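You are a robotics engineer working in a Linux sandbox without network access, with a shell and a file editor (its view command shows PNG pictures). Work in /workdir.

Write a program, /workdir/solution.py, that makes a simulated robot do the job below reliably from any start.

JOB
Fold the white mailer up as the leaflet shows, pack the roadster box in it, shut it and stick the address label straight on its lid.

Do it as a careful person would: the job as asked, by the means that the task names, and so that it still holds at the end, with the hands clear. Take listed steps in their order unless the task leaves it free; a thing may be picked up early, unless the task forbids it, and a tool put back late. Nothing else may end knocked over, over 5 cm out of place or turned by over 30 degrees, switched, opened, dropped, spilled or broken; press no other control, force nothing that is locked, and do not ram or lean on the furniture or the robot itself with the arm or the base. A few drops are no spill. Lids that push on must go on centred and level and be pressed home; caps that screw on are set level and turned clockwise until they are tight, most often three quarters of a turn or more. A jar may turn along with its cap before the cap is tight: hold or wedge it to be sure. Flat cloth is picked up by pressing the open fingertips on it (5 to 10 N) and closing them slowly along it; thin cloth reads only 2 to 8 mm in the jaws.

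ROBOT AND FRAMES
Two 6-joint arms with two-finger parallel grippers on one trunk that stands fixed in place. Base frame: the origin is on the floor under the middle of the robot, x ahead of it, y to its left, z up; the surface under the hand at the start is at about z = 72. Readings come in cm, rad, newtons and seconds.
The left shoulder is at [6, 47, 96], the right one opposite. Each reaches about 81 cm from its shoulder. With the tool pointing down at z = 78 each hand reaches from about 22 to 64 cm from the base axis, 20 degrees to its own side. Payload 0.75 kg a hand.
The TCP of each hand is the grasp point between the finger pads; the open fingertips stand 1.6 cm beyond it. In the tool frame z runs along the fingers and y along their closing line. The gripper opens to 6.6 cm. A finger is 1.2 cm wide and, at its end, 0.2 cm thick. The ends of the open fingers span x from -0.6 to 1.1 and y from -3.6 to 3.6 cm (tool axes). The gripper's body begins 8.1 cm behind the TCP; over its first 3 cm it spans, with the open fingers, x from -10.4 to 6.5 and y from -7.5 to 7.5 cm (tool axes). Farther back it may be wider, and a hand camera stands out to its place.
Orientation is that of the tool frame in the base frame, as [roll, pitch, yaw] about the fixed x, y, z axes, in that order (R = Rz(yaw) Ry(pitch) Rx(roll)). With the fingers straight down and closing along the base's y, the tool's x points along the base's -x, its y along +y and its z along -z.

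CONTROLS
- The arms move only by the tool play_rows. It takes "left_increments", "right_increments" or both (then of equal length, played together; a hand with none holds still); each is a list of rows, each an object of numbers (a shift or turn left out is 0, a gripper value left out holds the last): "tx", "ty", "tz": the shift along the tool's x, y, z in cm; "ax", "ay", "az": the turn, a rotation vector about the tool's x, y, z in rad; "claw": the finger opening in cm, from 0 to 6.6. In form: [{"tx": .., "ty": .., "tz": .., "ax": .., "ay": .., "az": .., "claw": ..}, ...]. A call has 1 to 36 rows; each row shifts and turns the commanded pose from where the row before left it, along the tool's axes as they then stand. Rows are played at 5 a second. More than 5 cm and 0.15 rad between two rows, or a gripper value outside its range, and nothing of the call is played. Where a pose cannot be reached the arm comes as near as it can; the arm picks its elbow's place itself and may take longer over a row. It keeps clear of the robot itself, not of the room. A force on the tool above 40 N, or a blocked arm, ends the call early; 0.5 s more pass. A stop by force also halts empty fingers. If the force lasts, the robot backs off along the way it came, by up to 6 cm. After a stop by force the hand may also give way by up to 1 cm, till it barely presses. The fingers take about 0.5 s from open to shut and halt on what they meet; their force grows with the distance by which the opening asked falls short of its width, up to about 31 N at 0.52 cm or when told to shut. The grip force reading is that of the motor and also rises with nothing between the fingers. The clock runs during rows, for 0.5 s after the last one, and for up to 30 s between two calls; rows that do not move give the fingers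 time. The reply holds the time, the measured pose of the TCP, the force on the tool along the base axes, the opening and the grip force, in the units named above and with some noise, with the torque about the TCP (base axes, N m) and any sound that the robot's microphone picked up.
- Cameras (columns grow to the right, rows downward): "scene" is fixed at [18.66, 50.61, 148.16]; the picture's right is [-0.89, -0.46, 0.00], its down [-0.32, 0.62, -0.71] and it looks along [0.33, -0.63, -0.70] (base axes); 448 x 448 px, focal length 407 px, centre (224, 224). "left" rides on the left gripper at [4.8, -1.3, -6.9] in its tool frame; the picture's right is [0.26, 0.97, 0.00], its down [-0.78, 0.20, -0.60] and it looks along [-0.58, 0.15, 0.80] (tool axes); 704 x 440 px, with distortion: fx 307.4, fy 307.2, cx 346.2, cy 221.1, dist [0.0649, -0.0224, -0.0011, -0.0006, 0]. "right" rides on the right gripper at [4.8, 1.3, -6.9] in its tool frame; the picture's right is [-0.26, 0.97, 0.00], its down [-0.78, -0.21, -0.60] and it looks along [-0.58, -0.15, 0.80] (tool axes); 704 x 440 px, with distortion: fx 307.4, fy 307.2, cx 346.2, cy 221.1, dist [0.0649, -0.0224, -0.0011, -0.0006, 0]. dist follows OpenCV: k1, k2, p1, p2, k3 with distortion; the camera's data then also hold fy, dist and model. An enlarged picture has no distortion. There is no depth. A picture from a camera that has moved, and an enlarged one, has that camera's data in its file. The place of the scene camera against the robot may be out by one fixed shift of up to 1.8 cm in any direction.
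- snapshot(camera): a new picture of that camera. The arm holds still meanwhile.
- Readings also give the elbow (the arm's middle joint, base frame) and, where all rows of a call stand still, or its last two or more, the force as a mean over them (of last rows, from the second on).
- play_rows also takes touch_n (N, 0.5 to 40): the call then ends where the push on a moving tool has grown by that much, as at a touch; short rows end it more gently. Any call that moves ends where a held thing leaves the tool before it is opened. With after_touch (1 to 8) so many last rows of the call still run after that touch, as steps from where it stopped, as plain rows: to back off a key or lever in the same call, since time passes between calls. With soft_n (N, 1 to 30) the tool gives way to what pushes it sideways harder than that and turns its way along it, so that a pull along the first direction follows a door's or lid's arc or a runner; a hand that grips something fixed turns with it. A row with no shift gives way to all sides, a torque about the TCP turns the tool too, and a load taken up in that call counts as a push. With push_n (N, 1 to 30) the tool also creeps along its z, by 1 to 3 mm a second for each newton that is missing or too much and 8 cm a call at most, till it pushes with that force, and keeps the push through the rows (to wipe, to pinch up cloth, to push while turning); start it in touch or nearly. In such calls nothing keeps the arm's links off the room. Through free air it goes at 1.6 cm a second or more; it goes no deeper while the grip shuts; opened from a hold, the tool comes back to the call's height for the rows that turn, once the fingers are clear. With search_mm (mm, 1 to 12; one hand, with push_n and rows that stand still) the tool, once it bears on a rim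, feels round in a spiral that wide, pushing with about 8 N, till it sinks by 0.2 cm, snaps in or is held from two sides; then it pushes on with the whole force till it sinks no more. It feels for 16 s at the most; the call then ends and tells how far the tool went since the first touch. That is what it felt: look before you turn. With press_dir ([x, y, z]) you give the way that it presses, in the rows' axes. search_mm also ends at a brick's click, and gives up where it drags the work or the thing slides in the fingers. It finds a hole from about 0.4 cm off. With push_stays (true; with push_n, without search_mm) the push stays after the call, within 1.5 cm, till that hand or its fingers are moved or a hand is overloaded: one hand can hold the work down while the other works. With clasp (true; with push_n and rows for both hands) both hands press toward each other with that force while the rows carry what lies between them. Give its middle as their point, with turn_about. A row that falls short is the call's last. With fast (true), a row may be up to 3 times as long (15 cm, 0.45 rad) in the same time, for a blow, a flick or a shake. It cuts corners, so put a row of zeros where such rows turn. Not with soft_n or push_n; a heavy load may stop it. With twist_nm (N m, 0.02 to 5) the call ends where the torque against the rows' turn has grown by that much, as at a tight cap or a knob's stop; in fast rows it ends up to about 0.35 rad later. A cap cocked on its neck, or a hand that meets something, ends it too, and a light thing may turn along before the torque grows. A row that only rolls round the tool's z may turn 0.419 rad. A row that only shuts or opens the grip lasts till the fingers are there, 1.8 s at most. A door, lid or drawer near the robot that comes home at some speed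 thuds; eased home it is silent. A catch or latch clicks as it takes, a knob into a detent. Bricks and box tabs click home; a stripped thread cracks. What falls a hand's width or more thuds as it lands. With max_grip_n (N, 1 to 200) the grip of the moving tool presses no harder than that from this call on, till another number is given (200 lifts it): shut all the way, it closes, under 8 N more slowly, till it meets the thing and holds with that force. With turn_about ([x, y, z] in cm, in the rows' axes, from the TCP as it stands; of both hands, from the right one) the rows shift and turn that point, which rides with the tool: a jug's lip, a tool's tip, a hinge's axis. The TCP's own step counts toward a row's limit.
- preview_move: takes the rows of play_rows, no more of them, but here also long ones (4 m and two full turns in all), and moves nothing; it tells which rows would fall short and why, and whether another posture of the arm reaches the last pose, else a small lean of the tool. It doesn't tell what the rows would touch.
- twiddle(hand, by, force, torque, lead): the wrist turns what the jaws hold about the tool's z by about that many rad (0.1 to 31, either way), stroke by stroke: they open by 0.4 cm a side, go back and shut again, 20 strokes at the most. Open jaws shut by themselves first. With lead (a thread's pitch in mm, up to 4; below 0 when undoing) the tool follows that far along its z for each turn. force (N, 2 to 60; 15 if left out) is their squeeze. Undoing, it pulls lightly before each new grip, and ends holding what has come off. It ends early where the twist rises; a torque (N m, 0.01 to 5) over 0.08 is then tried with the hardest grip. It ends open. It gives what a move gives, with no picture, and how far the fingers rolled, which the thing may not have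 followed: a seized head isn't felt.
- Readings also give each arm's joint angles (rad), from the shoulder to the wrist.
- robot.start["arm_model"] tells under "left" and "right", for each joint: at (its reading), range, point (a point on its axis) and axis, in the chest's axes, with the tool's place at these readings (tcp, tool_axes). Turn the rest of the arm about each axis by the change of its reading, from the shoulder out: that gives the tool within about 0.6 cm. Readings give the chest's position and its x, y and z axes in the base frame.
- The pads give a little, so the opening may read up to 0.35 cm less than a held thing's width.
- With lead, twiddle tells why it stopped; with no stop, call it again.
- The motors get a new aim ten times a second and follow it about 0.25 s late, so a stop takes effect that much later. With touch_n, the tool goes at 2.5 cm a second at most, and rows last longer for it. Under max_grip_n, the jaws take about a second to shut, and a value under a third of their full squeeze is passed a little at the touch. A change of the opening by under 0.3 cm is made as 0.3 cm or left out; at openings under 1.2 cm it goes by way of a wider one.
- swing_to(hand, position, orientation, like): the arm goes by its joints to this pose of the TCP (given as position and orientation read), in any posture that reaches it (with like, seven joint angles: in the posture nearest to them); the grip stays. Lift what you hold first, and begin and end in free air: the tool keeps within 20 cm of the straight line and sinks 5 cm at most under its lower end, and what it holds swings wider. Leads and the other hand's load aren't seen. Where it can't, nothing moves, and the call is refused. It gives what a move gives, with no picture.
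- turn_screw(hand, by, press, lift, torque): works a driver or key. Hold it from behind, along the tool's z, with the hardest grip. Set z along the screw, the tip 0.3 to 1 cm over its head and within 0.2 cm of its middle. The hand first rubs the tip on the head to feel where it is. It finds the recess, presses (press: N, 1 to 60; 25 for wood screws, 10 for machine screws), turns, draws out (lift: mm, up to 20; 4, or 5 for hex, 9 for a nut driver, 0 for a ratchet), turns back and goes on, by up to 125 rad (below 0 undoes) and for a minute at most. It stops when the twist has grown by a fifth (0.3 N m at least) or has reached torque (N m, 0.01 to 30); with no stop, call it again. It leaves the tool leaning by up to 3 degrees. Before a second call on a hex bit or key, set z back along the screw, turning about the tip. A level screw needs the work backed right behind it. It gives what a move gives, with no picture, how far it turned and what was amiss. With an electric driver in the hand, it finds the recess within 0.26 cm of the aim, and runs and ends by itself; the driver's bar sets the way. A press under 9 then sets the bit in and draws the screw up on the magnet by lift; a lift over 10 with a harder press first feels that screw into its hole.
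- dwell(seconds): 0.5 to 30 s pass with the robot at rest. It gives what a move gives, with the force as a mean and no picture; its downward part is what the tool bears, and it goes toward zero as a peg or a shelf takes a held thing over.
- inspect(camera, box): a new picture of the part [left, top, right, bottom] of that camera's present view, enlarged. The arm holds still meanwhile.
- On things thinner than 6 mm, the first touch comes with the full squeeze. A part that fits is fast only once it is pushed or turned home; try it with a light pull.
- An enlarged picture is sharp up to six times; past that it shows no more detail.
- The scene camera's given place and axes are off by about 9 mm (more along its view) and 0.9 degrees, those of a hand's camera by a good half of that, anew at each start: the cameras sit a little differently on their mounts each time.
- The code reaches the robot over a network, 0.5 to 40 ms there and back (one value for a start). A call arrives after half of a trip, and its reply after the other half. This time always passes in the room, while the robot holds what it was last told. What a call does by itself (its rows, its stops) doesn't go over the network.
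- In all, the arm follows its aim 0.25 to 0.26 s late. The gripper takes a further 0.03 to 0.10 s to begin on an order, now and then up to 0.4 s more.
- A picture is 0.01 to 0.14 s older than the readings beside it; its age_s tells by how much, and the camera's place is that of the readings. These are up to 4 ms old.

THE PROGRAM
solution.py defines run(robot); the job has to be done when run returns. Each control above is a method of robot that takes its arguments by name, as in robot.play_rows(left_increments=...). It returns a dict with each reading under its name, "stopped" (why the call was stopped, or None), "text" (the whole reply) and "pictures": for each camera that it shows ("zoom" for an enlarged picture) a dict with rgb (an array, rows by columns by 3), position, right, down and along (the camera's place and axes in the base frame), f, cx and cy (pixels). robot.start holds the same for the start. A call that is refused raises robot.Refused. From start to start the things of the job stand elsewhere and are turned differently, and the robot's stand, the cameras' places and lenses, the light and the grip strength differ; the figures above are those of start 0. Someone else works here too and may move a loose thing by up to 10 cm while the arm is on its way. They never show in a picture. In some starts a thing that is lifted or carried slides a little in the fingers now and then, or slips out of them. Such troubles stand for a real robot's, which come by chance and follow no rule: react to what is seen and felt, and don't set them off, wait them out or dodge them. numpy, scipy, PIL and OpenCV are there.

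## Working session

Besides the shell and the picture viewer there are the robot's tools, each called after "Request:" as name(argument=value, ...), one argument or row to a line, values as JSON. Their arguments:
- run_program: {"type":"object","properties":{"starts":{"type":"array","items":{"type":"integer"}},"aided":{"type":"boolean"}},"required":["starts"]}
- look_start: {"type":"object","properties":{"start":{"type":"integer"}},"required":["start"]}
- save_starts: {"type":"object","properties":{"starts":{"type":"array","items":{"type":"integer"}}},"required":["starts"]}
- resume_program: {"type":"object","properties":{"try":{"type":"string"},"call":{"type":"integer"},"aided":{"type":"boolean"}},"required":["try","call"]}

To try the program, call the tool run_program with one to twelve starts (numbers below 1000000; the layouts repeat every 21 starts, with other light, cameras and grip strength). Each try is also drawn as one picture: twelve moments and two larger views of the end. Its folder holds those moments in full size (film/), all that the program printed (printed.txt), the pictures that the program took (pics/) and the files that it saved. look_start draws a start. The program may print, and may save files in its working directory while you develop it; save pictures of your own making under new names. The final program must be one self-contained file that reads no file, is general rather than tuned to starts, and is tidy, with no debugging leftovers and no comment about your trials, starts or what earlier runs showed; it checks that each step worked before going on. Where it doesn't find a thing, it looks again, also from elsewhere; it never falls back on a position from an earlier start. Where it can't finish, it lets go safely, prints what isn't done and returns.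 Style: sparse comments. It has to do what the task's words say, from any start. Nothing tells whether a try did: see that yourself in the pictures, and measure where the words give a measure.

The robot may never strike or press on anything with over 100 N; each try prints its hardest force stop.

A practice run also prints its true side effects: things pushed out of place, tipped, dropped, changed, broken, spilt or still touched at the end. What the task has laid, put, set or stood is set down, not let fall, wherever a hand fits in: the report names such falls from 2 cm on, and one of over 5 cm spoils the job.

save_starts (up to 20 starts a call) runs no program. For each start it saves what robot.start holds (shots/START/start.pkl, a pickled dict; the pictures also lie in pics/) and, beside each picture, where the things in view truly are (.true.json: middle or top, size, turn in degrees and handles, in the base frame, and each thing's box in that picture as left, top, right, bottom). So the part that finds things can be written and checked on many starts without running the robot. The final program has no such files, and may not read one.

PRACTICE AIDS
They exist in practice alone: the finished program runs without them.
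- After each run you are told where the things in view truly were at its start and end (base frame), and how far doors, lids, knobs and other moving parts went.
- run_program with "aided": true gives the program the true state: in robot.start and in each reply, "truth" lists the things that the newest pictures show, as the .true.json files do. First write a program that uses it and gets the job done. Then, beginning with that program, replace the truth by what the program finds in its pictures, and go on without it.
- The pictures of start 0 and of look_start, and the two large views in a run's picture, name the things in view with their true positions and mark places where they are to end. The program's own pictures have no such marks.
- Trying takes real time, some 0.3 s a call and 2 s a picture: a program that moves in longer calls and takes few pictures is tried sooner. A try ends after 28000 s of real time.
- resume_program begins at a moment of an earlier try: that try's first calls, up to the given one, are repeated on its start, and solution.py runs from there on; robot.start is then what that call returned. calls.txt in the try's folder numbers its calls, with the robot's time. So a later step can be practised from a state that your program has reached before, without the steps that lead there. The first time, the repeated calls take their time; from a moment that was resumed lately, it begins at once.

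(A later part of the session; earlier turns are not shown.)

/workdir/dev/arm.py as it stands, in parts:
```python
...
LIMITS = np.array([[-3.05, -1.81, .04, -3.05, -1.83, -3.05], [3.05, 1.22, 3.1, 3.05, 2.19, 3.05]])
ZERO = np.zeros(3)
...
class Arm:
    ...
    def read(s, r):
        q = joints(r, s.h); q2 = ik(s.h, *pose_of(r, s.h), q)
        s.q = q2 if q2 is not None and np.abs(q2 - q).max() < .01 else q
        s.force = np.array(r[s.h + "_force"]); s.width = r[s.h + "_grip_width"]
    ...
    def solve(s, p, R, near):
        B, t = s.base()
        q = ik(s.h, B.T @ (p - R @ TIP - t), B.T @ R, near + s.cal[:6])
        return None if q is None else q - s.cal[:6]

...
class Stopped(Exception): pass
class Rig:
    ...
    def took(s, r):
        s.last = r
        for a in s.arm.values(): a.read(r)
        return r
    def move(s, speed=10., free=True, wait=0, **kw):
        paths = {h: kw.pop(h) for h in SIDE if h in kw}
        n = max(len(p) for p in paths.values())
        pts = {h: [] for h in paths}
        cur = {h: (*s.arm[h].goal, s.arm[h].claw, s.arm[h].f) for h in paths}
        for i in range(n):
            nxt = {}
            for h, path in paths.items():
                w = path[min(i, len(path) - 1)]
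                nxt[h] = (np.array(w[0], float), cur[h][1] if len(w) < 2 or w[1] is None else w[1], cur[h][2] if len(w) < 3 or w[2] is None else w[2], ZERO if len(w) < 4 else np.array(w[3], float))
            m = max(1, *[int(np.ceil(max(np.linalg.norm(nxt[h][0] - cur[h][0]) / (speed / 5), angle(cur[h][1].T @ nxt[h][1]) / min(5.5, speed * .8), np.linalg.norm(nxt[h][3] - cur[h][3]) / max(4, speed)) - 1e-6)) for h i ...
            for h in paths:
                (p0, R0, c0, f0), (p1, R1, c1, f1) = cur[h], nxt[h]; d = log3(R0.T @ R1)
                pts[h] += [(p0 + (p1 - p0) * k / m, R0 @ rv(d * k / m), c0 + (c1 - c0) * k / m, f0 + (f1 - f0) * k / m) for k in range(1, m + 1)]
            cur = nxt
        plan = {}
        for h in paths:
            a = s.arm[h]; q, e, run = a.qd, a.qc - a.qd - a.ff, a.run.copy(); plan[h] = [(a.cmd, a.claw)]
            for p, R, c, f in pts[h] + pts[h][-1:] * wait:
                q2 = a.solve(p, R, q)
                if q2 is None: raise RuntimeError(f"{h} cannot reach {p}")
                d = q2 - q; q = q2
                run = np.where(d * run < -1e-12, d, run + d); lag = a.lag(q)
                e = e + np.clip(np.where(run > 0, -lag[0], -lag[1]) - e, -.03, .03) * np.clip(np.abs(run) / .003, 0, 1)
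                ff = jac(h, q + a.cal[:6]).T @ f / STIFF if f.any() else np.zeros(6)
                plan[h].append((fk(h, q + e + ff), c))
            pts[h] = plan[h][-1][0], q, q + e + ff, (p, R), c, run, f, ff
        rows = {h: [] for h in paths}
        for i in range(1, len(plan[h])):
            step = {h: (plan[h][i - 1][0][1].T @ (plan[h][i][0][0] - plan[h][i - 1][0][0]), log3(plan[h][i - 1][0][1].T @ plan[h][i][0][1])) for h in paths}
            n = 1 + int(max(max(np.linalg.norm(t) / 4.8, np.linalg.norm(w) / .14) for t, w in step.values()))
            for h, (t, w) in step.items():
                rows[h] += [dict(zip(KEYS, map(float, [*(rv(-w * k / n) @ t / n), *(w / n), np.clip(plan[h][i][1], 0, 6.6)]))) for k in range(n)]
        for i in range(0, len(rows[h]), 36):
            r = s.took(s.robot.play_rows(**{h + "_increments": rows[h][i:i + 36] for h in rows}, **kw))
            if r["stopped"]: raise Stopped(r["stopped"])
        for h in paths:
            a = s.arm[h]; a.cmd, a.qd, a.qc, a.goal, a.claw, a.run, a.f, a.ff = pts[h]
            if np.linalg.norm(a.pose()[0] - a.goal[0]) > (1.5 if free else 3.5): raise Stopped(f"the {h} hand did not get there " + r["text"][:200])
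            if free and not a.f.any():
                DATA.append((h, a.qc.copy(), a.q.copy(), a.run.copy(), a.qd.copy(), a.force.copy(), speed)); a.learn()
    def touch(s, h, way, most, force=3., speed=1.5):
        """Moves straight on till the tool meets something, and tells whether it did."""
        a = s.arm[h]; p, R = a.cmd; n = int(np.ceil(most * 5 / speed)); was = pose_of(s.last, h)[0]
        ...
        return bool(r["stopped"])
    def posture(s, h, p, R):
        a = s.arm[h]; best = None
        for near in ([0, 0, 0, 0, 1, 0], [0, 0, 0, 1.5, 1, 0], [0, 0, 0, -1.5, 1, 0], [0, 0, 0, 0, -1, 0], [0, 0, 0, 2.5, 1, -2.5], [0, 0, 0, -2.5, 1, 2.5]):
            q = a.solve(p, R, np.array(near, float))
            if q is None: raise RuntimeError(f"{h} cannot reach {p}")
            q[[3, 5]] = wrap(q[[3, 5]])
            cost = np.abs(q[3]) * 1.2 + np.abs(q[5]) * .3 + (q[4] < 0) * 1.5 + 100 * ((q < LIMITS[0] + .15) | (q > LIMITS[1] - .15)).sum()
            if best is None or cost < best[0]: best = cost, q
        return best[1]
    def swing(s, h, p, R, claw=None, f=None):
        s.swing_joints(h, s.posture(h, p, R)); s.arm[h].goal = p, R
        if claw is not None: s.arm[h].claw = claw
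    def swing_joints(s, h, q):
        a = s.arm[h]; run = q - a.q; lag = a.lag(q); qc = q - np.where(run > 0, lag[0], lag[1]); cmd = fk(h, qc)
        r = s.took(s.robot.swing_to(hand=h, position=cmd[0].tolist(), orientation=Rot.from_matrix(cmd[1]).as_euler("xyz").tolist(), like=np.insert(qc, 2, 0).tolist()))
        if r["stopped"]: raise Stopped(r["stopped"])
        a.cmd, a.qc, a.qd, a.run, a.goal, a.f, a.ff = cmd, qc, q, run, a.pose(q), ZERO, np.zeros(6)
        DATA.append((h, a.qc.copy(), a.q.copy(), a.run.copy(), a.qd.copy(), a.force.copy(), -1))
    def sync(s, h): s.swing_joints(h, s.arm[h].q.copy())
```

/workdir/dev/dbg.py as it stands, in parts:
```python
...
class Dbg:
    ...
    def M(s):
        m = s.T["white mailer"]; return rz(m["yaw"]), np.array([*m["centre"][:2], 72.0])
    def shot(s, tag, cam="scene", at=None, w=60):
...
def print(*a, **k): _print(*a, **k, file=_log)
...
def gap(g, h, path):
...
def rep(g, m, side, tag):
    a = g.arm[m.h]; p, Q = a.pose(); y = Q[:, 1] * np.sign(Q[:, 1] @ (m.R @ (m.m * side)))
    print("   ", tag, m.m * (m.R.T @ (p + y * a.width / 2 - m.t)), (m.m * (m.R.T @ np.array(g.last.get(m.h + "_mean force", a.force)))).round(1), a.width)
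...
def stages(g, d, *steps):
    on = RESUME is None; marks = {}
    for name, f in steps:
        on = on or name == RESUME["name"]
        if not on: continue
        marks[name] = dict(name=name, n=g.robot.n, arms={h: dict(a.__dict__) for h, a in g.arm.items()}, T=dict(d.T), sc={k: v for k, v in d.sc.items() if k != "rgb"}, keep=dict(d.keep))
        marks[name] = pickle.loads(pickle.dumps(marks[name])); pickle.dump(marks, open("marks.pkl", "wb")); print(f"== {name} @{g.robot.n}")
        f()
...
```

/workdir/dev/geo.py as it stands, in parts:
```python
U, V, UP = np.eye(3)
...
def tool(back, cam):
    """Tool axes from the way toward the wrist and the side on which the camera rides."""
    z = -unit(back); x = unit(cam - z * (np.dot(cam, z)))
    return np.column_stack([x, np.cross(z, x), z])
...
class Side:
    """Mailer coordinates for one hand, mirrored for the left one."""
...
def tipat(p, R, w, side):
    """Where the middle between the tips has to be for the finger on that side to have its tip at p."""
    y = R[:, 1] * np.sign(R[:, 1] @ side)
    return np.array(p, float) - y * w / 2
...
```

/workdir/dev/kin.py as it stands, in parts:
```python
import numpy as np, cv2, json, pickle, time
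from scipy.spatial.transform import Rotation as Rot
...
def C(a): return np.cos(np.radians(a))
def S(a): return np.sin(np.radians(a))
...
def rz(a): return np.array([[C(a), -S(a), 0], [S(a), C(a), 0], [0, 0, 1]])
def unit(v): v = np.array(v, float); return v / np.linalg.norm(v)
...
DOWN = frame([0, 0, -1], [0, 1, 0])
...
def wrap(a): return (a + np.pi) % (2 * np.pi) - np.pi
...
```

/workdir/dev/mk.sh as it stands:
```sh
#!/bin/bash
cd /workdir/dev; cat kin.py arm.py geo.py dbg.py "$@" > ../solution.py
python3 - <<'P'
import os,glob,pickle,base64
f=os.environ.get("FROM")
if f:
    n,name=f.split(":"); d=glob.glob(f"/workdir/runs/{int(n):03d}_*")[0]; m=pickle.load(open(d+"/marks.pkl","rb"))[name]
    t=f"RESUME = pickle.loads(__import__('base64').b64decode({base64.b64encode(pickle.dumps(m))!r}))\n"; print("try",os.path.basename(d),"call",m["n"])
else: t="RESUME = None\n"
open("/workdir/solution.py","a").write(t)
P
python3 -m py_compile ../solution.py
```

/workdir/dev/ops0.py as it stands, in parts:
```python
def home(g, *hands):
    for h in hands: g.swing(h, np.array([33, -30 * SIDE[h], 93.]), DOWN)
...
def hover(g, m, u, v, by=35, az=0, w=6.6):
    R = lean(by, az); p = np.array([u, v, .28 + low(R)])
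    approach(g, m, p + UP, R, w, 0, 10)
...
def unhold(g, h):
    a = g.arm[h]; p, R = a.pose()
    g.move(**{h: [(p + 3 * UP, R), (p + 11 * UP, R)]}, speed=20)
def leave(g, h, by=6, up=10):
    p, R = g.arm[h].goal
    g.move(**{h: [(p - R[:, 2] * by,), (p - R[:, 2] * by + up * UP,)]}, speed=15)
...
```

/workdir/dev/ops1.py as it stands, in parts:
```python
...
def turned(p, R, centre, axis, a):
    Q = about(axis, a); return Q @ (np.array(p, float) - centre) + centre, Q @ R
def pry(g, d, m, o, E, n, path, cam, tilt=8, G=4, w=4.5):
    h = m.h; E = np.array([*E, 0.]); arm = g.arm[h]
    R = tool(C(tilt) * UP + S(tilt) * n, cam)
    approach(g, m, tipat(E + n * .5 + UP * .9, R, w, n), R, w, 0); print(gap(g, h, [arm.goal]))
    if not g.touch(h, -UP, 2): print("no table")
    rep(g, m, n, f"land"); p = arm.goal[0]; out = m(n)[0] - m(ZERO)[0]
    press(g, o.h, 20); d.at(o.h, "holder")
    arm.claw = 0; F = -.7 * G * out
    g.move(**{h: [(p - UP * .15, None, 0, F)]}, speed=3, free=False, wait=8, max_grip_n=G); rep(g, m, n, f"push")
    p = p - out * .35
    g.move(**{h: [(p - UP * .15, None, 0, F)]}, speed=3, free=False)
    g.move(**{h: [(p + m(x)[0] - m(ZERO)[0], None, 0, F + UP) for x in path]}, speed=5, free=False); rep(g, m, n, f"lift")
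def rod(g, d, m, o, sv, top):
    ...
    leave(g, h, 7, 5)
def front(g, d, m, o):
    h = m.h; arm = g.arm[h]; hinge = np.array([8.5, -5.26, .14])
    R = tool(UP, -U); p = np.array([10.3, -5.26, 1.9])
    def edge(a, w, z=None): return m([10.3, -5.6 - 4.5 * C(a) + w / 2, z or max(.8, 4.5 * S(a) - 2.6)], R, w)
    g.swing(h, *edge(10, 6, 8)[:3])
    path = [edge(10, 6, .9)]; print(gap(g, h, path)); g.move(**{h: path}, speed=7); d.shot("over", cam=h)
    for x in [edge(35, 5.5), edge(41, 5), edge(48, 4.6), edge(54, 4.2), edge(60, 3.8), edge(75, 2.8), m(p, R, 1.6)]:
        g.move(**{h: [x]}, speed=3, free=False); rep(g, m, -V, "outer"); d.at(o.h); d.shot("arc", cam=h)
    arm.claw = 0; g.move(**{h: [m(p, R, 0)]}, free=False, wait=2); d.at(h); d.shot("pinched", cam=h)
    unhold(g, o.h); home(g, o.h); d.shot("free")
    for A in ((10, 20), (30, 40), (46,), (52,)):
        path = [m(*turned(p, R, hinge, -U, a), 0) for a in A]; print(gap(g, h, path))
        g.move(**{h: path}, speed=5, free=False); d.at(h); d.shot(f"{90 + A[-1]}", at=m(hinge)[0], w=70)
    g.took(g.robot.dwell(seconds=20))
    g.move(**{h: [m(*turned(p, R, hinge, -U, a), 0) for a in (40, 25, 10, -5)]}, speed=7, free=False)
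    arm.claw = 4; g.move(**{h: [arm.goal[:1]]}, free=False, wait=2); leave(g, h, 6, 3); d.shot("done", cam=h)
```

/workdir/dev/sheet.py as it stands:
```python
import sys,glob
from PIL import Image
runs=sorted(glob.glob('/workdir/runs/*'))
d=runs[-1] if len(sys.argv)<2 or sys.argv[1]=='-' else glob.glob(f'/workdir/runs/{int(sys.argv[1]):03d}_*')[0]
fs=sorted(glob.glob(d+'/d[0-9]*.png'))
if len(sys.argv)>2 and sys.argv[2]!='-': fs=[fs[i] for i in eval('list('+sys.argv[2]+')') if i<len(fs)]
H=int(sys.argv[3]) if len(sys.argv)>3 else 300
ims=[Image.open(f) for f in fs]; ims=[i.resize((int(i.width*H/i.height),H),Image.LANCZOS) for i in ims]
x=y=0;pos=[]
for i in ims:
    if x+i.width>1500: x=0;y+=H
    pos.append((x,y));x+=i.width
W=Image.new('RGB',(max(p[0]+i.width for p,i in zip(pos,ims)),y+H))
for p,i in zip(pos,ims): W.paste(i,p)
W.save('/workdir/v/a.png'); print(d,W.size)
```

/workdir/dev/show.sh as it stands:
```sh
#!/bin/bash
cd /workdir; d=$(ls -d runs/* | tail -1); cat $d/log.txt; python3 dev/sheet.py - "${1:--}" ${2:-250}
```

```bash
cd /workdir/dev; python3 - <<'E'
s=open('ops1.py').read()
s=s[:s.index('def front')]+'''def front(g, d, m, o, to):
    h = m.h; arm = g.arm[h]; hinge = np.array([8.5, -5.26, .14])
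    R = tool(UP, -U); p = np.array([10.3, -5.26, 1.9])
    def edge(a, w, z=None): return m([10.3, -5.3 - 4.5 * C(a) + w / 2, z or max(.8, 4.5 * S(a) - 2.3)], R, w)
    g.swing(h, *edge(0, 4.8, 8)[:3])
    g.move(**{h: [edge(0, 4.8, .9)]}, speed=7)
    g.move(**{h: [edge(a, 4.8) for a in (35, 48, 60, 72)]}, speed=3, free=False); d.shot("arc", cam=h)
    g.move(**{h: [edge(78, 3), m(p, R, 1)]}, speed=3, free=False)
    arm.claw = 0; g.move(**{h: [m(p, R, 0)]}, free=False, wait=2); d.at(h); d.shot("pinched", cam=h)
    unhold(g, o.h); home(g, o.h); d.shot("free")
    def at(m, a): return m(*turned(p - UP * .5 * min(1, max(a, 0) / 20), R, hinge, -U, a), 0)
    g.move(**{h: [at(m, a) for a in (10, 20, 30, 40, 48)]}, speed=5, free=False); d.at(h); d.shot(f"over", at=m(hinge)[0], w=70)
    g.took(g.robot.dwell(seconds=25))
    g.move(**{h: [at(m, a) for a in (40, 25, 10, -5)]}, speed=7, free=False)
    g.move(**{h: [at(Side(to, m.sign), -5)]}, speed=5, free=False)
    arm.claw = 4; g.move(**{h: [arm.goal[:1]]}, free=False, wait=2); leave(g, h, 6, 3); d.shot("done", cam=h)
def liftlid(g, d, m, o):
    h = m.h; arm = g.arm[h]; hinge = np.array([0, 5.26, .14]); E = np.array([10.3, 18.55, .14]); n = unit([.33, .94, 0])
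    pry(g, d, m, o, E[:2], n, [turned(E, DOWN, hinge, U, a)[0] - E for a in (8, 16, 25, 34, 43)], -U, tilt=5, w=3.6)
    d.shot('pried', w=90)
    p = arm.goal[0]; out = m(n)[0] - m(ZERO)[0]
    g.move(**{h: [(p + m(U)[0] - m(ZERO)[0] + out * 1.5,), (p + 4 * (m(U)[0] - m(ZERO)[0]) + out * 1.5 + 3 * UP, None, 6.6)]}, max_grip_n=200, free=False); d.shot('lid', w=90)
def back(g, d, m, o):
    h = m.h; arm = g.arm[h]; hinge = np.array([0, 5.26, .14])
    def pose(a, off=0, w=6.6, u=6.3, r=10.5, dz=0):
        rad = np.array([0, C(a), S(a)]); nrm = np.array([0, -S(a), C(a)])
        k = np.clip((60 - a) / 45, 0, 1)
        R = tool(C(30) * U + S(30) * unit(rad * (1 - k) + nrm * k), -rad)
        return m(tipat(hinge + U * u + rad * r - nrm * (off + .14) + dz * UP, R, w, -nrm), R, w)
    g.swing(h, *pose(8, u=16, dz=3)[:3])
    path = [pose(8, u=14), pose(8)] + [pose(a) for a in (20, 30, 40, 50, 60)]; print(gap(g, h, path))
    g.move(**{h: path}, speed=6, free=False); d.shot("60", w=90)
    g.move(**{h: [pose(65, w=.8)]}, speed=4, free=False)
    arm.claw = 0; g.move(**{h: [pose(65, -.14, 0)]}, free=False, wait=2); d.at(h); d.shot("pinched", cam=h)
    unhold(g, o.h); home(g, o.h); d.shot("free", w=90)
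    for A in ((75, 85), (95, 105), (115, 125), (133,), (140,)):
        path = [pose(a, -.14, 0) for a in A]; print(gap(g, h, path))
        g.move(**{h: path}, speed=6, free=False); d.at(h); d.shot(f"{A[-1]}", w=90)
'''
open('ops1.py','w').write(s)
E
cat > e6.py <<'E'
def go(g, d):
    L = lambda: Side(d.M(), -1); Rr = lambda: Side(d.M(), 1)
    def a():
        home(g, "left", "right"); d.shot("start")
        hover(g, L(), 0, 0, 35, 0, 6.6); print(g.arm["left"].q)
        rod(g, d, Rr(), L(), -1, 88); d.shot("up", w=90)
    def b():
        front(g, d, Rr(), L(), (rz(-95), np.array([33, -4, 72.]))); home(g, "right"); d.shot("front up")
    def c():
        hover(g, L(), -1, 1.3, 30, 10, 6.6); print(g.arm["left"].q)
        liftlid(g, d, Rr(), L())
    stages(g, d, ("rod", a), ("pinch", b), ("lid", c), ("back", lambda: back(g, d, Rr(), L())))
E
FROM=42:pinch ./mk.sh ops0.py ops1.py e6.py
```

```text
try 042_start8 call 23
```

Request:
resume_program(
  try="042_start8",
  call=23,
  aided=true,
)

```text
start 8: the program ran to its end; ended at 42 s after 8 calls; force stops 0; side effects: parcel is still touched; parcel right front ear is still touched; picture: runs/043_start8/film.png
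truly, at the start (base frame, cm): white mailer middle [37.9, -1.5, 72.1], turned -85.0 degrees; roadster box middle [53.6, 31.9, 73.7], turned 41.0 degrees; white mailer inside top [38.3, -1.5, 72.3], turned -85.0 degrees; address label middle [52.9, -34.6, 79.5], turned -79.0 degrees; white mailer left outer wall middle [36.9, 9.7, 72.1], turned to -0.0 degrees (shut 90.0, open 0.0); white mailer left wall top middle [36.6, 12.4, 72.1], turned to 0.0 degrees (shut 90.0, open 0.0); white mailer left front ear middle [29.4, 8.5, 72.1], turned to -0.0 degrees (shut 90.0, open 0.0); white mailer left inner wall middle [36.4, 15.1, 72.1], turned to 0.0 degrees (shut 90.0, open 0.0); white mailer left back ear middle [44.4, 9.9, 72.1], turned to 0.0 degrees (shut 90.0, open 0.0); white mailer right front ear middle [31.3, -12.9, 72.1], turned to -0.0 degrees (shut 90.0, open 0.0); white mailer front wall middle [30.3, -2.2, 72.1], turned to 0.0 degrees (shut 90.0, open 0.0); white mailer right outer wall middle [38.9, -12.7, 72.1], turned to -0.0 degrees (shut 90.0, open 0.0); white mailer right wall top middle [39.1, -15.4, 72.1], turned to 0.0 degrees (shut 90.0, open 0.0); white mailer right inner wall middle [39.4, -18.1, 72.1], turned to 0.0 degrees (shut 90.0, open 0.0); white mailer back wall middle [45.5, -0.8, 72.1], turned to -0.0 degrees (shut 90.0, open 0.0); white mailer left lid wing middle [52.2, 9.2, 72.1], turned to 0.0 degrees (shut 90.0, open 0.0)
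truly, at the end (base frame, cm): white mailer middle [38.5, -1.2, 72.2], turned -83.0 degrees; roadster box middle [53.6, 31.9, 73.7], turned 41.0 degrees; white mailer inside top [38.8, -1.1, 72.3], turned -83.0 degrees; address label middle [52.9, -34.6, 79.5], turned -79.0 degrees; white mailer right front ear middle [34.2, -12.5, 74.4], turned to 6.8 degrees (shut 90.0, open 0.0); white mailer front wall middle [32.7, -1.9, 74.4], turned to 75.6 degrees (shut 90.0, open 0.0); white mailer right outer wall middle [39.8, -12.3, 72.2], turned to 0.1 degrees (shut 90.0, open 0.0); white mailer right wall top middle [40.1, -15.1, 72.2], turned to -0.0 degrees (shut 90.0, open 0.0); white mailer back wall middle [46.1, -0.3, 72.2], turned to 0.0 degrees (shut 90.0, open 0.0); white mailer right inner wall middle [40.4, -17.7, 72.2], turned to -0.0 degrees (shut 90.0, open 0.0); white mailer left outer wall middle [37.1, 10.0, 72.2], turned to 0.4 degrees (shut 90.0, open 0.0); white mailer left front ear middle [31.4, 8.8, 74.3], turned to 0.0 degrees (shut 90.0, open 0.0); white mailer left wall top middle [36.8, 12.7, 72.2], turned to -0.0 degrees (shut 90.0, open 0.0); white mailer right back ear middle [47.2, -11.0, 72.2], turned to 0.0 degrees (shut 90.0, open 0.0); white mailer lid middle [53.5, 0.6, 72.2], turned to -0.0 degrees (shut 90.0, open 0.0); white mailer left inner wall middle [36.5, 15.4, 72.2], turned to -0.0 degrees (shut 90.0, open 0.0)
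truly, parts that move: white mailer left outer wall turns from 90 (shut) to 0 (open) degrees: -0 at the start, -0 to 0.4 on the way, 0.4 at the end; white mailer left wall top turns from 90 (shut) to 0 (open) degrees: 0 at the start, 0 to 0 on the way, -0 at the end; white mailer left front ear turns from 90 (shut) to 0 (open) degrees: -0 at the start, -0 to -0 on the way, 0 at the end; white mailer left inner wall turns from 90 (shut) to 0 (open) degrees: 0 at the start, 0 to 0 on the way, -0 at the end; white mailer left back ear turns from 90 (shut) to 0 (open) degrees: 0 at the start, 0 to 0 on the way, 0 at the end; white mailer right front ear turns from 90 (shut) to 0 (open) degrees: -0 at the start, -0 to 45 on the way, 6.8 at the end; white mailer front wall turns from 90 (shut) to 0 (open) degrees: 0 at the start, 0 to 80.9 on the way, 75.6 at the end; white mailer right outer wall turns from 90 (shut) to 0 (open) degrees: -0 at the start, -0 to 0.1 on the way, 0.1 at the end
```

```bash
cd /workdir; dev/show.sh
```

```text
== pinch @23
[0] arc: FW=60 RFE=31 M=[38.4, -1.2, 72.1] -84.0 t0
STOPPED stopped in row 2 (right hand): the held thing left the tool; the commanded pose is now the measured one
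     l tip [0.05 0.1  0.62] err [-0.31  0.66 -0.  ] F [0.4 1.5 4.3] w 6.58
     r tip [10.45 -5.5   1.76] err [ 0.15 -1.21 -0.22] F [ 2.1 -2.9 -2. ] w 0.66
[1] stop: FW=79 RFE=3 M=[38.4, -1.2, 72.2] -83.0 t0
[2] stop: FW=77 RFE=5 M=[38.4, -1.2, 72.1] -83.0 t0
[3] stop: FW=76 RFE=7 M=[38.5, -1.2, 72.2] -83.0 t0
/workdir/runs/043_start8 (1450, 250)
```

```bash
cd /workdir/dev; python3 - <<'E'
s=open('arm.py').read()
s=s.replace("def move(s, speed=10., free=True, wait=0, **kw):","def move(s, speed=10., free=True, wait=0, carry=False, **kw):")
s=s.replace("pts = {h: [] for h in paths}\n","pts = {h: [] for h in paths}; leg = []\n")
s=s.replace("            cur = nxt\n","            cur = nxt; leg += [i] * m\n")
s=s.replace("        rows = {h: [] for h in paths}\n","        rows = {h: [] for h in paths}; leg += leg[-1:] * wait; legs = []\n")
s=s.replace("            for h, (t, w) in step.items():\n","            legs += [leg[i - 1]] * n\n            for h, (t, w) in step.items():\n")
s=s.replace('''            if r["stopped"]: raise Stopped(r["stopped"])
        for h in paths:''','''            if r["stopped"]:
                if carry or "left the tool" not in r["stopped"]: raise Stopped(r["stopped"])
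                print("slip", r["stopped"]); row = re.search(r"row (\\d+)", r["stopped"]); k = legs[min(i + int(row[1]) - 1, len(legs) - 1)] if row else -1
                for h, a in s.arm.items():
                    goal, f = a.goal, a.f; s.sync(h)
                    if h not in paths: s.move(**{h: [(*goal, None, f)]}, free=False, speed=5)
                return s.move(speed, free, wait, **{h: p[min(k, len(p) - 1):] for h, p in paths.items()}, **kw)
        for h in paths:''')
open('arm.py','w').write(s)
s=open('kin.py').read().replace("import numpy as np, cv2, json, pickle, time","import numpy as np, cv2, json, pickle, time, re"); open('kin.py','w').write(s)
s=open('ops1.py').read()
s=s.replace('''    g.move(**{h: [edge(78, 3), m(p, R, 1)]}, speed=3, free=False)
    arm.claw = 0; g.move(**{h: [m(p, R, 0)]}, free=False, wait=2); d.at(h); d.shot("pinched", cam=h)
''','''    shut(g, h, m(p, R, 0)); d.at(h); d.shot("pinched", cam=h)
''')
s=s.replace('''    g.move(**{h: [pose(65, w=.8)]}, speed=4, free=False)
    arm.claw = 0; g.move(**{h: [pose(65, -.14, 0)]}, free=False, wait=2); d.at(h); d.shot("pinched", cam=h)
''','''    g.move(**{h: [pose(65, w=2.5)]}, speed=4, free=False)
    shut(g, h, pose(65, -.14, 0)); d.at(h); d.shot("pinched", cam=h)
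''')
s=s.replace("def pry(",'''def shut(g, h, at, force=200):
    g.arm[h].claw = 0
    g.move(**{h: [at]}, speed=2, free=False, wait=3, max_grip_n=9)
    g.move(**{h: [at]}, free=False, wait=2, max_grip_n=force)
def pry(''')
open('ops1.py','w').write(s)
E
FROM=42:pinch ./mk.sh ops0.py ops1.py e6.py
```

```text
try 042_start8 call 23
```

Request:
resume_program(
  try="042_start8",
  call=23,
  aided=true,
)

```text
start 8: the program ran to its end; ended at 129 s after 51 calls; force stops 0; side effects: none; picture: runs/044_start8/film.png
truly, at the start (base frame, cm): white mailer middle [37.9, -1.5, 72.1], turned -85.0 degrees; roadster box middle [53.6, 31.9, 73.7], turned 41.0 degrees; white mailer inside top [38.3, -1.5, 72.3], turned -85.0 degrees; address label middle [52.9, -34.6, 79.5], turned -79.0 degrees; white mailer left outer wall middle [36.9, 9.7, 72.1], turned to -0.0 degrees (shut 90.0, open 0.0); white mailer left wall top middle [36.6, 12.4, 72.1], turned to 0.0 degrees (shut 90.0, open 0.0); white mailer left front ear middle [29.4, 8.5, 72.1], turned to -0.0 degrees (shut 90.0, open 0.0); white mailer left inner wall middle [36.4, 15.1, 72.1], turned to 0.0 degrees (shut 90.0, open 0.0); white mailer left back ear middle [44.4, 9.9, 72.1], turned to 0.0 degrees (shut 90.0, open 0.0); white mailer right front ear middle [31.3, -12.9, 72.1], turned to -0.0 degrees (shut 90.0, open 0.0); white mailer front wall middle [30.3, -2.2, 72.1], turned to 0.0 degrees (shut 90.0, open 0.0); white mailer right outer wall middle [38.9, -12.7, 72.1], turned to -0.0 degrees (shut 90.0, open 0.0); white mailer right wall top middle [39.1, -15.4, 72.1], turned to 0.0 degrees (shut 90.0, open 0.0); white mailer right inner wall middle [39.4, -18.1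, 72.1], turned to 0.0 degrees (shut 90.0, open 0.0); white mailer back wall middle [45.5, -0.8, 72.1], turned to -0.0 degrees (shut 90.0, open 0.0); white mailer left lid wing middle [52.2, 9.2, 72.1], turned to 0.0 degrees (shut 90.0, open 0.0)
truly, at the end (base frame, cm): white mailer middle [32.9, -3.4, 72.2], turned -96.0 degrees; roadster box middle [53.6, 31.9, 73.7], turned 41.0 degrees; address label middle [52.9, -34.6, 79.5], turned -79.0 degrees; white mailer right outer wall middle [31.8, -14.6, 72.2], turned to 0.5 degrees (shut 90.0, open 0.0); white mailer right front ear middle [26.5, -13.5, 74.4], turned to 5.1 degrees (shut 90.0, open 0.0); white mailer right back ear middle [39.4, -14.8, 72.2], turned to 1.3 degrees (shut 90.0, open 0.0); white mailer right wall top middle [31.6, -17.3, 72.2], turned to 1.0 degrees (shut 90.0, open 0.0); white mailer right inner wall middle [31.3, -19.9, 72.3], turned to -0.0 degrees (shut 90.0, open 0.0); white mailer front wall middle [27.3, -2.8, 74.5], turned to 80.6 degrees (shut 90.0, open 0.0); white mailer back wall middle [40.6, -4.1, 72.2], turned to 0.1 degrees (shut 90.0, open 0.0); white mailer right lid wing middle [47.2, -14.2, 72.2], turned to 1.4 degrees (shut 90.0, open 0.0); white mailer lid middle [48.0, -4.8, 72.2], turned to -0.1 degrees (shut 90.0, open 0.0); white mailer left back ear middle [41.5, 6.6, 72.2], turned to 0.6 degrees (shut 90.0, open 0.0); white mailer left front ear middle [28.4, 7.9, 74.4], turned to -1.2 degrees (shut 90.0, open 0.0); white mailer left outer wall middle [34.0, 7.8, 72.2], turned to 0.5 degrees (shut 90.0, open 0.0); white mailer tuck flap middle [55.1, -5.6, 72.2], turned to 0.0 degrees (shut 90.0, open 0.0)
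truly, parts that move: white mailer left outer wall turns from 90 (shut) to 0 (open) degrees: -0 at the start, -0 to 0.8 on the way, 0.5 at the end; white mailer left wall top turns from 90 (shut) to 0 (open) degrees: 0 at the start, 0 to 0 on the way, -0 at the end; white mailer left front ear turns from 90 (shut) to 0 (open) degrees: -0 at the start, -1.2 to -0 on the way, -1.2 at the end; white mailer left inner wall turns from 90 (shut) to 0 (open) degrees: 0 at the start, 0 to 0 on the way, -0 at the end; white mailer left back ear turns from 90 (shut) to 0 (open) degrees: 0 at the start, 0 to 0.6 on the way, 0.6 at the end; white mailer right front ear turns from 90 (shut) to 0 (open) degrees: -0 at the start, -3 to 34.6 on the way, 5.1 at the end; white mailer front wall turns from 90 (shut) to 0 (open) degrees: 0 at the start, 0 to 135.6 on the way, 80.6 at the end; white mailer right outer wall turns from 90 (shut) to 0 (open) degrees: -0 at the start, -0 to 2.2 on the way, 0.5 at the end
```

```bash
cd /workdir; dev/show.sh
```

```text
== pinch @23
[0] arc: FW=61 RFE=32 M=[38.4, -1.2, 72.1] -84.0 t0
     r tip [10.29 -5.43  1.94] err [-0.01 -0.17  0.04] F [ 0.4 -0.6  0.1] w 0.32
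[1] pinched: FW=82 RFE=2 M=[38.4, -1.2, 72.1] -83.0 t0
[2] free: BW=1 FW=88 RFE=-1 M=[37.8, -0.9, 72.2] -81.0 t1
     r tip [10.41 -4.14  1.45] err [-0.04  0.17  0.47] F [ 4.4 -6.9  7.2] w 0.17
[3] over: FW=135 RBE=2 RFE=-3 ROW=2 RWT=1 M=[37.9, -1.0, 72.7] -81.0 t3
[4] done: FW=81 LFE=-1 LOW=1 RBE=1 RFE=5 RLW=1 ROW=1 RWT=1 M=[33.3, -3.8, 72.2] -95.0 t0
[5] front up: FW=81 LFE=-1 LOW=1 RBE=1 RFE=5 RLW=1 ROW=1 RWT=1 M=[33.3, -3.8, 72.2] -95.0 t0
== lid @43
[ 0.88  0.91  1.27  0.75  0.75 -1.36]
gap 6.7 body z 8.4 q4..6 [0.1 1.1 2.2] [0.1 1.1 2.2]
    land [10.22 19.11  0.28] [-0.2  0.1  2.8] 3.57
    holder l tip [1.08 1.43 0.49] err [ 0.02  0.11 -0.09] F [ 0.9 -2.1 16.5] w 6.61
    push [10.08 18.94  0.63] [5.2 0.8 1.1] 2.13
    lift [ 9.72 12.89  9.89] [-4.8  5.7 -2.7] 0.0
[6] pried: FW=81 LBE=1 LFE=-1 LOW=1 RBE=1 RFE=5 RLW=1 ROW=1 RWT=1 M=[33.1, -3.7, 72.1] -95.0 t0
[7] lid: FW=81 LBE=1 LFE=-1 LOW=1 RBE=1 RFE=5 RLW=1 ROW=1 RWT=1 M=[33.1, -3.7, 72.1] -95.0 t0
== back @56
gap 2.3 body z 1.5 q4..6 [ 1.4  0.8 -1.8] [ 1.8  1.1 -1. ]
[8] 60: FW=81 LBE=1 LFE=-1 LOW=1 RBE=1 RFE=5 RLW=1 ROW=1 RWT=1 M=[33.1, -3.7, 72.1] -95.0 t0
     r tip [6.2  9.88 9.87] err [-0.1   0.19  0.21] F [ 2.6 -3.5  2.4] w 0.0
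[9] pinched: FW=81 LBE=1 LFE=-1 LOW=1 RBE=1 RFE=5 RLW=1 ROW=1 RWT=1 M=[33.1, -3.7, 72.1] -95.0 t0
[10] free: FW=81 LBE=1 RBE=1 RFE=5 RLW=1 RWT=1 M=[32.9, -3.4, 72.2] -96.0 t0
gap 36.7 body z 7.9 q4..6 [ 1.6  0.8 -2.4] [ 1.7  0.9 -2.1]
     r tip [ 6.5   6.64 10.57] err [ 0.03  0.13 -0.03] F [-1.9  3.8 -4. ] w 0.0
[11] 85: FW=81 LBE=1 RBE=1 RFE=5 RLW=1 RWT=1 M=[32.9, -3.4, 72.2] -96.0 t0
gap 36.2 body z 7.9 q4..6 [ 1.9  0.8 -3.1] [ 2.2  0.8 -2.7]
     r tip [ 6.46  2.92 10.35] err [-0.07  0.03  0.07] F [-2.9  3.5 -3.6] w 0.0
[12] 105: FW=81 LBE=1 LFE=-1 RBE=1 RFE=5 RLW=1 RWT=1 M=[32.9, -3.4, 72.2] -96.0 t0
gap 36.2 body z 5.6 q4..6 [ 2.5  0.8 -3.7] [ 2.8  1.  -3.4]
STOPPED the right hand did not get there t: 128.0
left_position: [32.72, 30.06, 94.63]
left_orientation: [-3.061, -0.072, -3.086]
left_force: [2.9, -2.1, -0.3]
left_moment: [-0.05, -0.04, 0.03]
left_grip_width: 6.61
left_gripper_force: 0.0
l
     l tip [-33.34  -3.58  20.93] err [-0.11 -0.19 -0.07] F [ 1.8  3.1 -0.3] w 6.61
     r tip [ 6.48  2.89 10.36] err [-0.11  3.32  1.62] F [-3.2  1.5 -3.8] w 0.0
[13] stop: FW=81 LBE=1 LFE=-1 RBE=1 RFE=5 RLW=1 RWT=1 M=[32.9, -3.4, 72.2] -96.0 t0
[14] stop: FW=81 LBE=1 LFE=-1 RBE=1 RFE=5 RLW=1 RWT=1 M=[32.9, -3.4, 72.2] -96.0 t0
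[15] stop: FW=81 LBE=1 LFE=-1 RBE=1 RFE=5 RLW=1 RWT=1 M=[32.9, -3.4, 72.2] -96.0 t0
/workdir/runs/044_start8 (1400, 1000)
```

```bash
cd /workdir/dev; python3 - <<'E'
s=open('arm.py').read()
a=s.index("    def posture("); b=s.index("    def swing_joints")
s=s[:a]+'''    def posture(s, h, poses):
        """The joint angles for the first pose from which the arm follows all the others best."""
        a = s.arm[h]; best = None
        for near in ([0, 0, 0, 0, 1, 0], [0, 0, 0, 1.5, 1, 0], [0, 0, 0, -1.5, 1, 0], [0, 0, 0, 0, -1, 0], [0, 0, 0, 2.5, 1, -2.5], [0, 0, 0, -2.5, 1, 2.5], [0, 0, 0, 1.5, -1, 2], [0, 0, 0, -1.5, -1, -2]):
            Q = [np.array(near, float)]
            for p, R, *_ in poses:
                q = a.solve(p, R, Q[-1])
                if q is None: raise Stopped(f"{h} cannot reach {p}")
                if len(Q) == 1: q[[3, 5]] = wrap(q[[3, 5]])
                Q.append(q)
            Q = np.array(Q[1:]); top = np.abs(Q).max(0)
            cost = top[3] * 1.2 + top[5] * .3 + (Q[0, 4] < 0) * 1.5 + 100 * np.maximum(0, np.maximum(LIMITS[0] + .15 - Q, Q - LIMITS[1] + .15)).max()
            if best is None or cost < best[0]: best = cost, Q[0]
        return best[1]
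    def swing(s, h, p, R, claw=None, f=None, then=()):
        s.swing_joints(h, s.posture(h, [(p, R), *then])); s.arm[h].goal = p, R
        if claw is not None: s.arm[h].claw = claw
'''+s[b:]
s=s.replace(''' + r["text"][:200])''',')')
open('arm.py','w').write(s)
s=open('ops1.py').read()
s=s.replace('''    g.move(**{h: [(p - UP * .15, None, 0, F)]}, speed=3, free=False, wait=8, max_grip_n=G); rep(g, m, n, f"push")
    p = p - out * .35
    g.move(**{h: [(p - UP * .15, None, 0, F)]}, speed=3, free=False)
''','''    g.move(**{h: [(p - UP * .12, None, 0)]}, speed=3, free=False, wait=8, max_grip_n=G); rep(g, m, n, f"push")
    p = p - out * .35
    g.move(**{h: [(p - UP * .15, None, 0, F)]}, speed=3, free=False); rep(g, m, n, f"load")
''')
s=s.replace("g.swing(h, *pose(8, u=16, dz=3)[:3])","g.swing(h, *pose(8, u=16, dz=3)[:3], then=[pose(a) for a in range(8, 141, 12)])")
open('ops1.py','w').write(s)
E
FROM=44:lid ./mk.sh ops0.py ops1.py e6.py
```

```text
try 044_start8 call 43
```

Request:
resume_program(
  try="044_start8",
  call=43,
  aided=true,
)

```text
start 8: the program ran to its end; ended at 131 s after 33 calls; force stops 0; side effects: none; picture: runs/045_start8/film.png
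truly, at the start (base frame, cm): white mailer middle [37.9, -1.5, 72.1], turned -85.0 degrees; roadster box middle [53.6, 31.9, 73.7], turned 41.0 degrees; white mailer inside top [38.3, -1.5, 72.3], turned -85.0 degrees; address label middle [52.9, -34.6, 79.5], turned -79.0 degrees; white mailer left outer wall middle [36.9, 9.7, 72.1], turned to -0.0 degrees (shut 90.0, open 0.0); white mailer left wall top middle [36.6, 12.4, 72.1], turned to 0.0 degrees (shut 90.0, open 0.0); white mailer left front ear middle [29.4, 8.5, 72.1], turned to -0.0 degrees (shut 90.0, open 0.0); white mailer left inner wall middle [36.4, 15.1, 72.1], turned to 0.0 degrees (shut 90.0, open 0.0); white mailer left back ear middle [44.4, 9.9, 72.1], turned to 0.0 degrees (shut 90.0, open 0.0); white mailer right front ear middle [31.3, -12.9, 72.1], turned to -0.0 degrees (shut 90.0, open 0.0); white mailer front wall middle [30.3, -2.2, 72.1], turned to 0.0 degrees (shut 90.0, open 0.0); white mailer right outer wall middle [38.9, -12.7, 72.1], turned to -0.0 degrees (shut 90.0, open 0.0); white mailer right wall top middle [39.1, -15.4, 72.1], turned to 0.0 degrees (shut 90.0, open 0.0); white mailer right inner wall middle [39.4, -18.1, 72.1], turned to 0.0 degrees (shut 90.0, open 0.0); white mailer back wall middle [45.5, -0.8, 72.1], turned to -0.0 degrees (shut 90.0, open 0.0); white mailer left lid wing middle [52.2, 9.2, 72.1], turned to 0.0 degrees (shut 90.0, open 0.0)
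truly, at the end (base frame, cm): white mailer middle [33.1, -3.5, 72.2], turned -95.0 degrees; roadster box middle [53.6, 31.9, 73.7], turned 41.0 degrees; white mailer inside top [33.5, -3.5, 72.3], turned -95.0 degrees; address label middle [52.9, -34.6, 79.5], turned -79.0 degrees; white mailer right front ear middle [26.8, -13.7, 74.4], turned to 5.1 degrees (shut 90.0, open 0.0); white mailer right outer wall middle [32.2, -14.7, 72.2], turned to 0.7 degrees (shut 90.0, open 0.0); white mailer front wall middle [27.5, -3.0, 74.5], turned to 80.7 degrees (shut 90.0, open 0.0); white mailer right wall top middle [32.0, -17.4, 72.2], turned to 1.1 degrees (shut 90.0, open 0.0); white mailer right inner wall middle [31.8, -20.1, 72.3], turned to -0.0 degrees (shut 90.0, open 0.0); white mailer right back ear middle [39.7, -14.8, 72.2], turned to 1.3 degrees (shut 90.0, open 0.0); white mailer back wall middle [40.8, -4.1, 72.2], turned to 0.0 degrees (shut 90.0, open 0.0); white mailer left front ear middle [28.4, 7.7, 74.4], turned to -1.2 degrees (shut 90.0, open 0.0); white mailer right lid wing middle [47.6, -14.1, 72.2], turned to 0.0 degrees (shut 90.0, open 0.0); white mailer left outer wall middle [34.1, 7.7, 72.2], turned to 0.4 degrees (shut 90.0, open 0.0); white mailer lid middle [48.2, -4.7, 72.2], turned to -0.0 degrees (shut 90.0, open 0.0); white mailer left back ear middle [41.5, 6.6, 72.2], turned to 0.5 degrees (shut 90.0, open 0.0)
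truly, parts that move: white mailer left outer wall turns from 90 (shut) to 0 (open) degrees: -0 at the start, -0 to 0.6 on the way, 0.4 at the end; white mailer left wall top turns from 90 (shut) to 0 (open) degrees: 0 at the start, 0 to 0 on the way, -0 at the end; white mailer left front ear turns from 90 (shut) to 0 (open) degrees: -0 at the start, -1.2 to -0 on the way, -1.2 at the end; white mailer left inner wall turns from 90 (shut) to 0 (open) degrees: 0 at the start, 0 to 0 on the way, -0 at the end; white mailer left back ear turns from 90 (shut) to 0 (open) degrees: 0 at the start, 0 to 0.5 on the way, 0.5 at the end; white mailer right front ear turns from 90 (shut) to 0 (open) degrees: -0 at the start, -3 to 34.6 on the way, 5.1 at the end; white mailer front wall turns from 90 (shut) to 0 (open) degrees: 0 at the start, 0 to 135.6 on the way, 80.7 at the end; white mailer right outer wall turns from 90 (shut) to 0 (open) degrees: -0 at the start, -0 to 2.2 on the way, 0.7 at the end
```

```bash
cd /workdir; dev/show.sh; head -50 runs/044*/calls.txt | tail -32 | tr '\n' ';'
```

```text
== lid @43
[ 0.88  0.91  1.27  0.75  0.75 -1.37]
gap 6.7 body z 8.4 q4..6 [0.1 1.1 2.2] [0.1 1.1 2.2]
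    land [10.23 19.11  0.24] [0.1 0.4 3.4] 3.53
    holder l tip [0.99 1.55 0.47] err [-0.07  0.23 -0.1 ] F [ 1.5 -0.6 16.4] w 6.58
    push [ 9.72 17.76  0.75] [ 2.3 -2.2  1.5] 0.0
    load [ 9.76 16.95  0.53] [-5.4  8.8  0.5] 0.0
    lift [ 9.65 12.91  9.86] [-5.8  6.1 -2.7] 0.0
[0] pried: FW=81 LFE=-1 LOW=1 RBE=1 RFE=5 ROW=1 RWT=1 M=[33.3, -3.8, 72.1] -95.0 t0
[1] lid: FW=81 LFE=-1 LOW=1 RBE=1 RFE=5 ROW=1 RWT=1 M=[33.3, -3.8, 72.1] -95.0 t0
== back @56
gap 2.5 body z 1.5 q4..6 [-1.7 -1.1  1.4] [-1.3 -0.8  2.1]
[2] 60: FW=81 LFE=-1 RBE=1 RFE=5 ROW=1 RWT=1 M=[33.3, -3.8, 72.1] -95.0 t0
     r tip [6.18 9.86 9.9 ] err [-0.12  0.16  0.24] F [ 1.5 -3.1  2.5] w 0.0
[3] pinched: FW=81 LFE=-1 RBE=1 RFE=5 ROW=1 RWT=1 M=[33.3, -3.8, 72.1] -95.0 t0
[4] free: FW=81 RBE=1 RFE=5 ROW=1 RWT=1 M=[33.1, -3.5, 72.2] -95.0 t0
gap 36.8 body z 7.9 q4..6 [-1.6 -1.   0.8] [-1.4 -0.9  1. ]
     r tip [ 6.62  6.54 10.6 ] err [ 0.04  0.14 -0.  ] F [-1.2  4.2 -4.5] w 0.0
[5] 85: FW=81 RBE=1 RFE=5 ROW=1 RWT=1 M=[33.1, -3.5, 72.2] -95.0 t0
gap 36.3 body z 7.9 q4..6 [-1.2 -0.8  0.1] [-0.9 -0.8  0.5]
     r tip [ 6.55  2.82 10.35] err [-0.03  0.05  0.07] F [-2.6  3.5 -4.5] w 0.0
[6] 105: FW=81 LFE=-1 RBE=1 RFE=5 ROW=1 RWT=1 M=[33.1, -3.5, 72.2] -95.0 t0
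gap 36.3 body z 5.6 q4..6 [-0.6 -1.  -0.6] [-0.4 -0.9 -0.3]
     r tip [ 6.53 -0.42  8.91] err [-0.05  0.11  0.17] F [-1.6  1.6  2.9] w 0.0
[7] 125: FW=81 LFE=-1 RBE=1 RFE=5 ROW=1 RWT=1 M=[33.1, -3.5, 72.2] -95.0 t0
gap 37.2 body z 3.7 q4..6 [-0.2 -1.1 -0.8] [-0.2 -1.1 -0.8]
     r tip [ 6.56 -1.51  7.95] err [-0.02  0.17  0.14] F [-1.8  1.9  2.3] w 0.0
[8] 133: FW=81 LFE=-1 RBE=1 RFE=5 ROW=1 RWT=1 M=[33.1, -3.5, 72.2] -95.0 t0
gap 38.1 body z 2.0 q4..6 [-0.1 -1.3 -0.9] [-0.1 -1.3 -0.9]
     r tip [ 6.52 -2.34  7.07] err [-0.06  0.21  0.18] F [-1.8  2.3  2.3] w 0.0
[9] 140: FW=81 LFE=-1 RBE=1 RFE=5 ROW=1 RWT=1 M=[33.1, -3.5, 72.2] -95.0 t0
/workdir/runs/045_start8 (1400, 500)
19 29.1 s play_rows;20 29.2 s inspect;21 30.6 s play_rows;22 32.2 s play_rows;23 32.2 s inspect;24 35.4 s swing_to;25 37.2 s play_rows;26 39.3 s play_rows;27 39.4 s snapshot;28 41.4 s play_rows;29 42.5 s play_rows;30 42.6 s snapshot;31 44.4 s play_rows;32 46.3 s swing_to;33 46.4 s inspect;34 49.9 s play_rows;35 49.9 s inspect;36 75.6 s dwell;37 78.4 s play_rows;38 80.6 s play_rows;39 81.9 s play_rows;40 83.1 s play_rows;41 83.1 s snapshot;42 85.8 s swing_to;43 85.8 s inspect;44 88.0 s swing_to;45 89.7 s play_rows;46 91.7 s swing_to;47 93.3 s play_rows;48 94.8 s play_rows;49 95.6 s swing_to;50 97.5 s play_rows;
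```

```bash
cd /workdir/dev; sed -i 's/-U, tilt=5, w=3.6)/-U, tilt=9, w=4.8)/' ops1.py
FROM=44:lid ./mk.sh ops0.py ops1.py e6.py
```

```text
try 044_start8 call 43
```

Request:
resume_program(
  try="044_start8",
  call=43,
  aided=true,
)

```text
start 8: the program ran to its end; ended at 108 s after 17 calls; force stops 1, the hardest at 40 N; side effects: parcel is still touched; picture: runs/046_start8/film.png
truly, at the start (base frame, cm): white mailer middle [37.9, -1.5, 72.1], turned -85.0 degrees; roadster box middle [53.6, 31.9, 73.7], turned 41.0 degrees; white mailer inside top [38.3, -1.5, 72.3], turned -85.0 degrees; address label middle [52.9, -34.6, 79.5], turned -79.0 degrees; white mailer left outer wall middle [36.9, 9.7, 72.1], turned to -0.0 degrees (shut 90.0, open 0.0); white mailer left wall top middle [36.6, 12.4, 72.1], turned to 0.0 degrees (shut 90.0, open 0.0); white mailer left front ear middle [29.4, 8.5, 72.1], turned to -0.0 degrees (shut 90.0, open 0.0); white mailer left inner wall middle [36.4, 15.1, 72.1], turned to 0.0 degrees (shut 90.0, open 0.0); white mailer left back ear middle [44.4, 9.9, 72.1], turned to 0.0 degrees (shut 90.0, open 0.0); white mailer right front ear middle [31.3, -12.9, 72.1], turned to -0.0 degrees (shut 90.0, open 0.0); white mailer front wall middle [30.3, -2.2, 72.1], turned to 0.0 degrees (shut 90.0, open 0.0); white mailer right outer wall middle [38.9, -12.7, 72.1], turned to -0.0 degrees (shut 90.0, open 0.0); white mailer right wall top middle [39.1, -15.4, 72.1], turned to 0.0 degrees (shut 90.0, open 0.0); white mailer right inner wall middle [39.4, -18.1, 72.1], turned to 0.0 degrees (shut 90.0, open 0.0); white mailer back wall middle [45.5, -0.8, 72.1], turned to -0.0 degrees (shut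 90.0, open 0.0); white mailer left lid wing middle [52.2, 9.2, 72.1], turned to 0.0 degrees (shut 90.0, open 0.0)
truly, at the end (base frame, cm): white mailer middle [33.3, -3.8, 72.1], turned -95.0 degrees; roadster box middle [53.6, 31.9, 73.7], turned 41.0 degrees; white mailer inside top [33.7, -3.8, 72.3], turned -95.0 degrees; address label middle [52.9, -34.6, 79.5], turned -79.0 degrees; white mailer back wall middle [40.9, -4.4, 72.2], turned to 0.0 degrees (shut 90.0, open 0.0); white mailer front wall middle [27.7, -3.4, 74.5], turned to 80.7 degrees (shut 90.0, open 0.0); label feeder middle [57.1, -33.7, 75.7], turned -79.0 degrees; white mailer right outer wall middle [32.4, -15.0, 72.2], turned to 0.9 degrees (shut 90.0, open 0.0); white mailer right back ear middle [39.9, -15.1, 72.2], turned to 1.3 degrees (shut 90.0, open 0.0); white mailer left outer wall middle [34.2, 7.4, 72.2], turned to 0.6 degrees (shut 90.0, open 0.0); white mailer right front ear middle [27.0, -14.1, 74.4], turned to 5.1 degrees (shut 90.0, open 0.0); white mailer left back ear middle [41.6, 6.3, 72.2], turned to 0.5 degrees (shut 90.0, open 0.0); white mailer right wall top middle [32.2, -17.8, 72.2], turned to 1.1 degrees (shut 90.0, open 0.0); white mailer lid middle [48.4, -5.0, 72.2], turned to -0.0 degrees (shut 90.0, open 0.0); white mailer right inner wall middle [31.9, -20.4, 72.3], turned to -0.0 degrees (shut 90.0, open 0.0); white mailer right lid wing middle [47.8, -14.4, 72.2], turned to -0.0 degrees (shut 90.0, open 0.0)
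truly, parts that move: white mailer left outer wall turns from 90 (shut) to 0 (open) degrees: -0 at the start, -0 to 0.6 on the way, 0.6 at the end; white mailer left wall top turns from 90 (shut) to 0 (open) degrees: 0 at the start, 0 to 0 on the way, -0 at the end; white mailer left front ear turns from 90 (shut) to 0 (open) degrees: -0 at the start, -1.2 to -0 on the way, -1.2 at the end; white mailer left inner wall turns from 90 (shut) to 0 (open) degrees: 0 at the start, 0 to 0 on the way, -0 at the end; white mailer left back ear turns from 90 (shut) to 0 (open) degrees: 0 at the start, 0 to 0.5 on the way, 0.5 at the end; white mailer right front ear turns from 90 (shut) to 0 (open) degrees: -0 at the start, -0 to 5.1 on the way, 5.1 at the end; white mailer front wall turns from 90 (shut) to 0 (open) degrees: 0 at the start, 0 to 80.8 on the way, 80.7 at the end; white mailer right outer wall turns from 90 (shut) to 0 (open) degrees: -0 at the start, -0 to 1 on the way, 0.9 at the end
```

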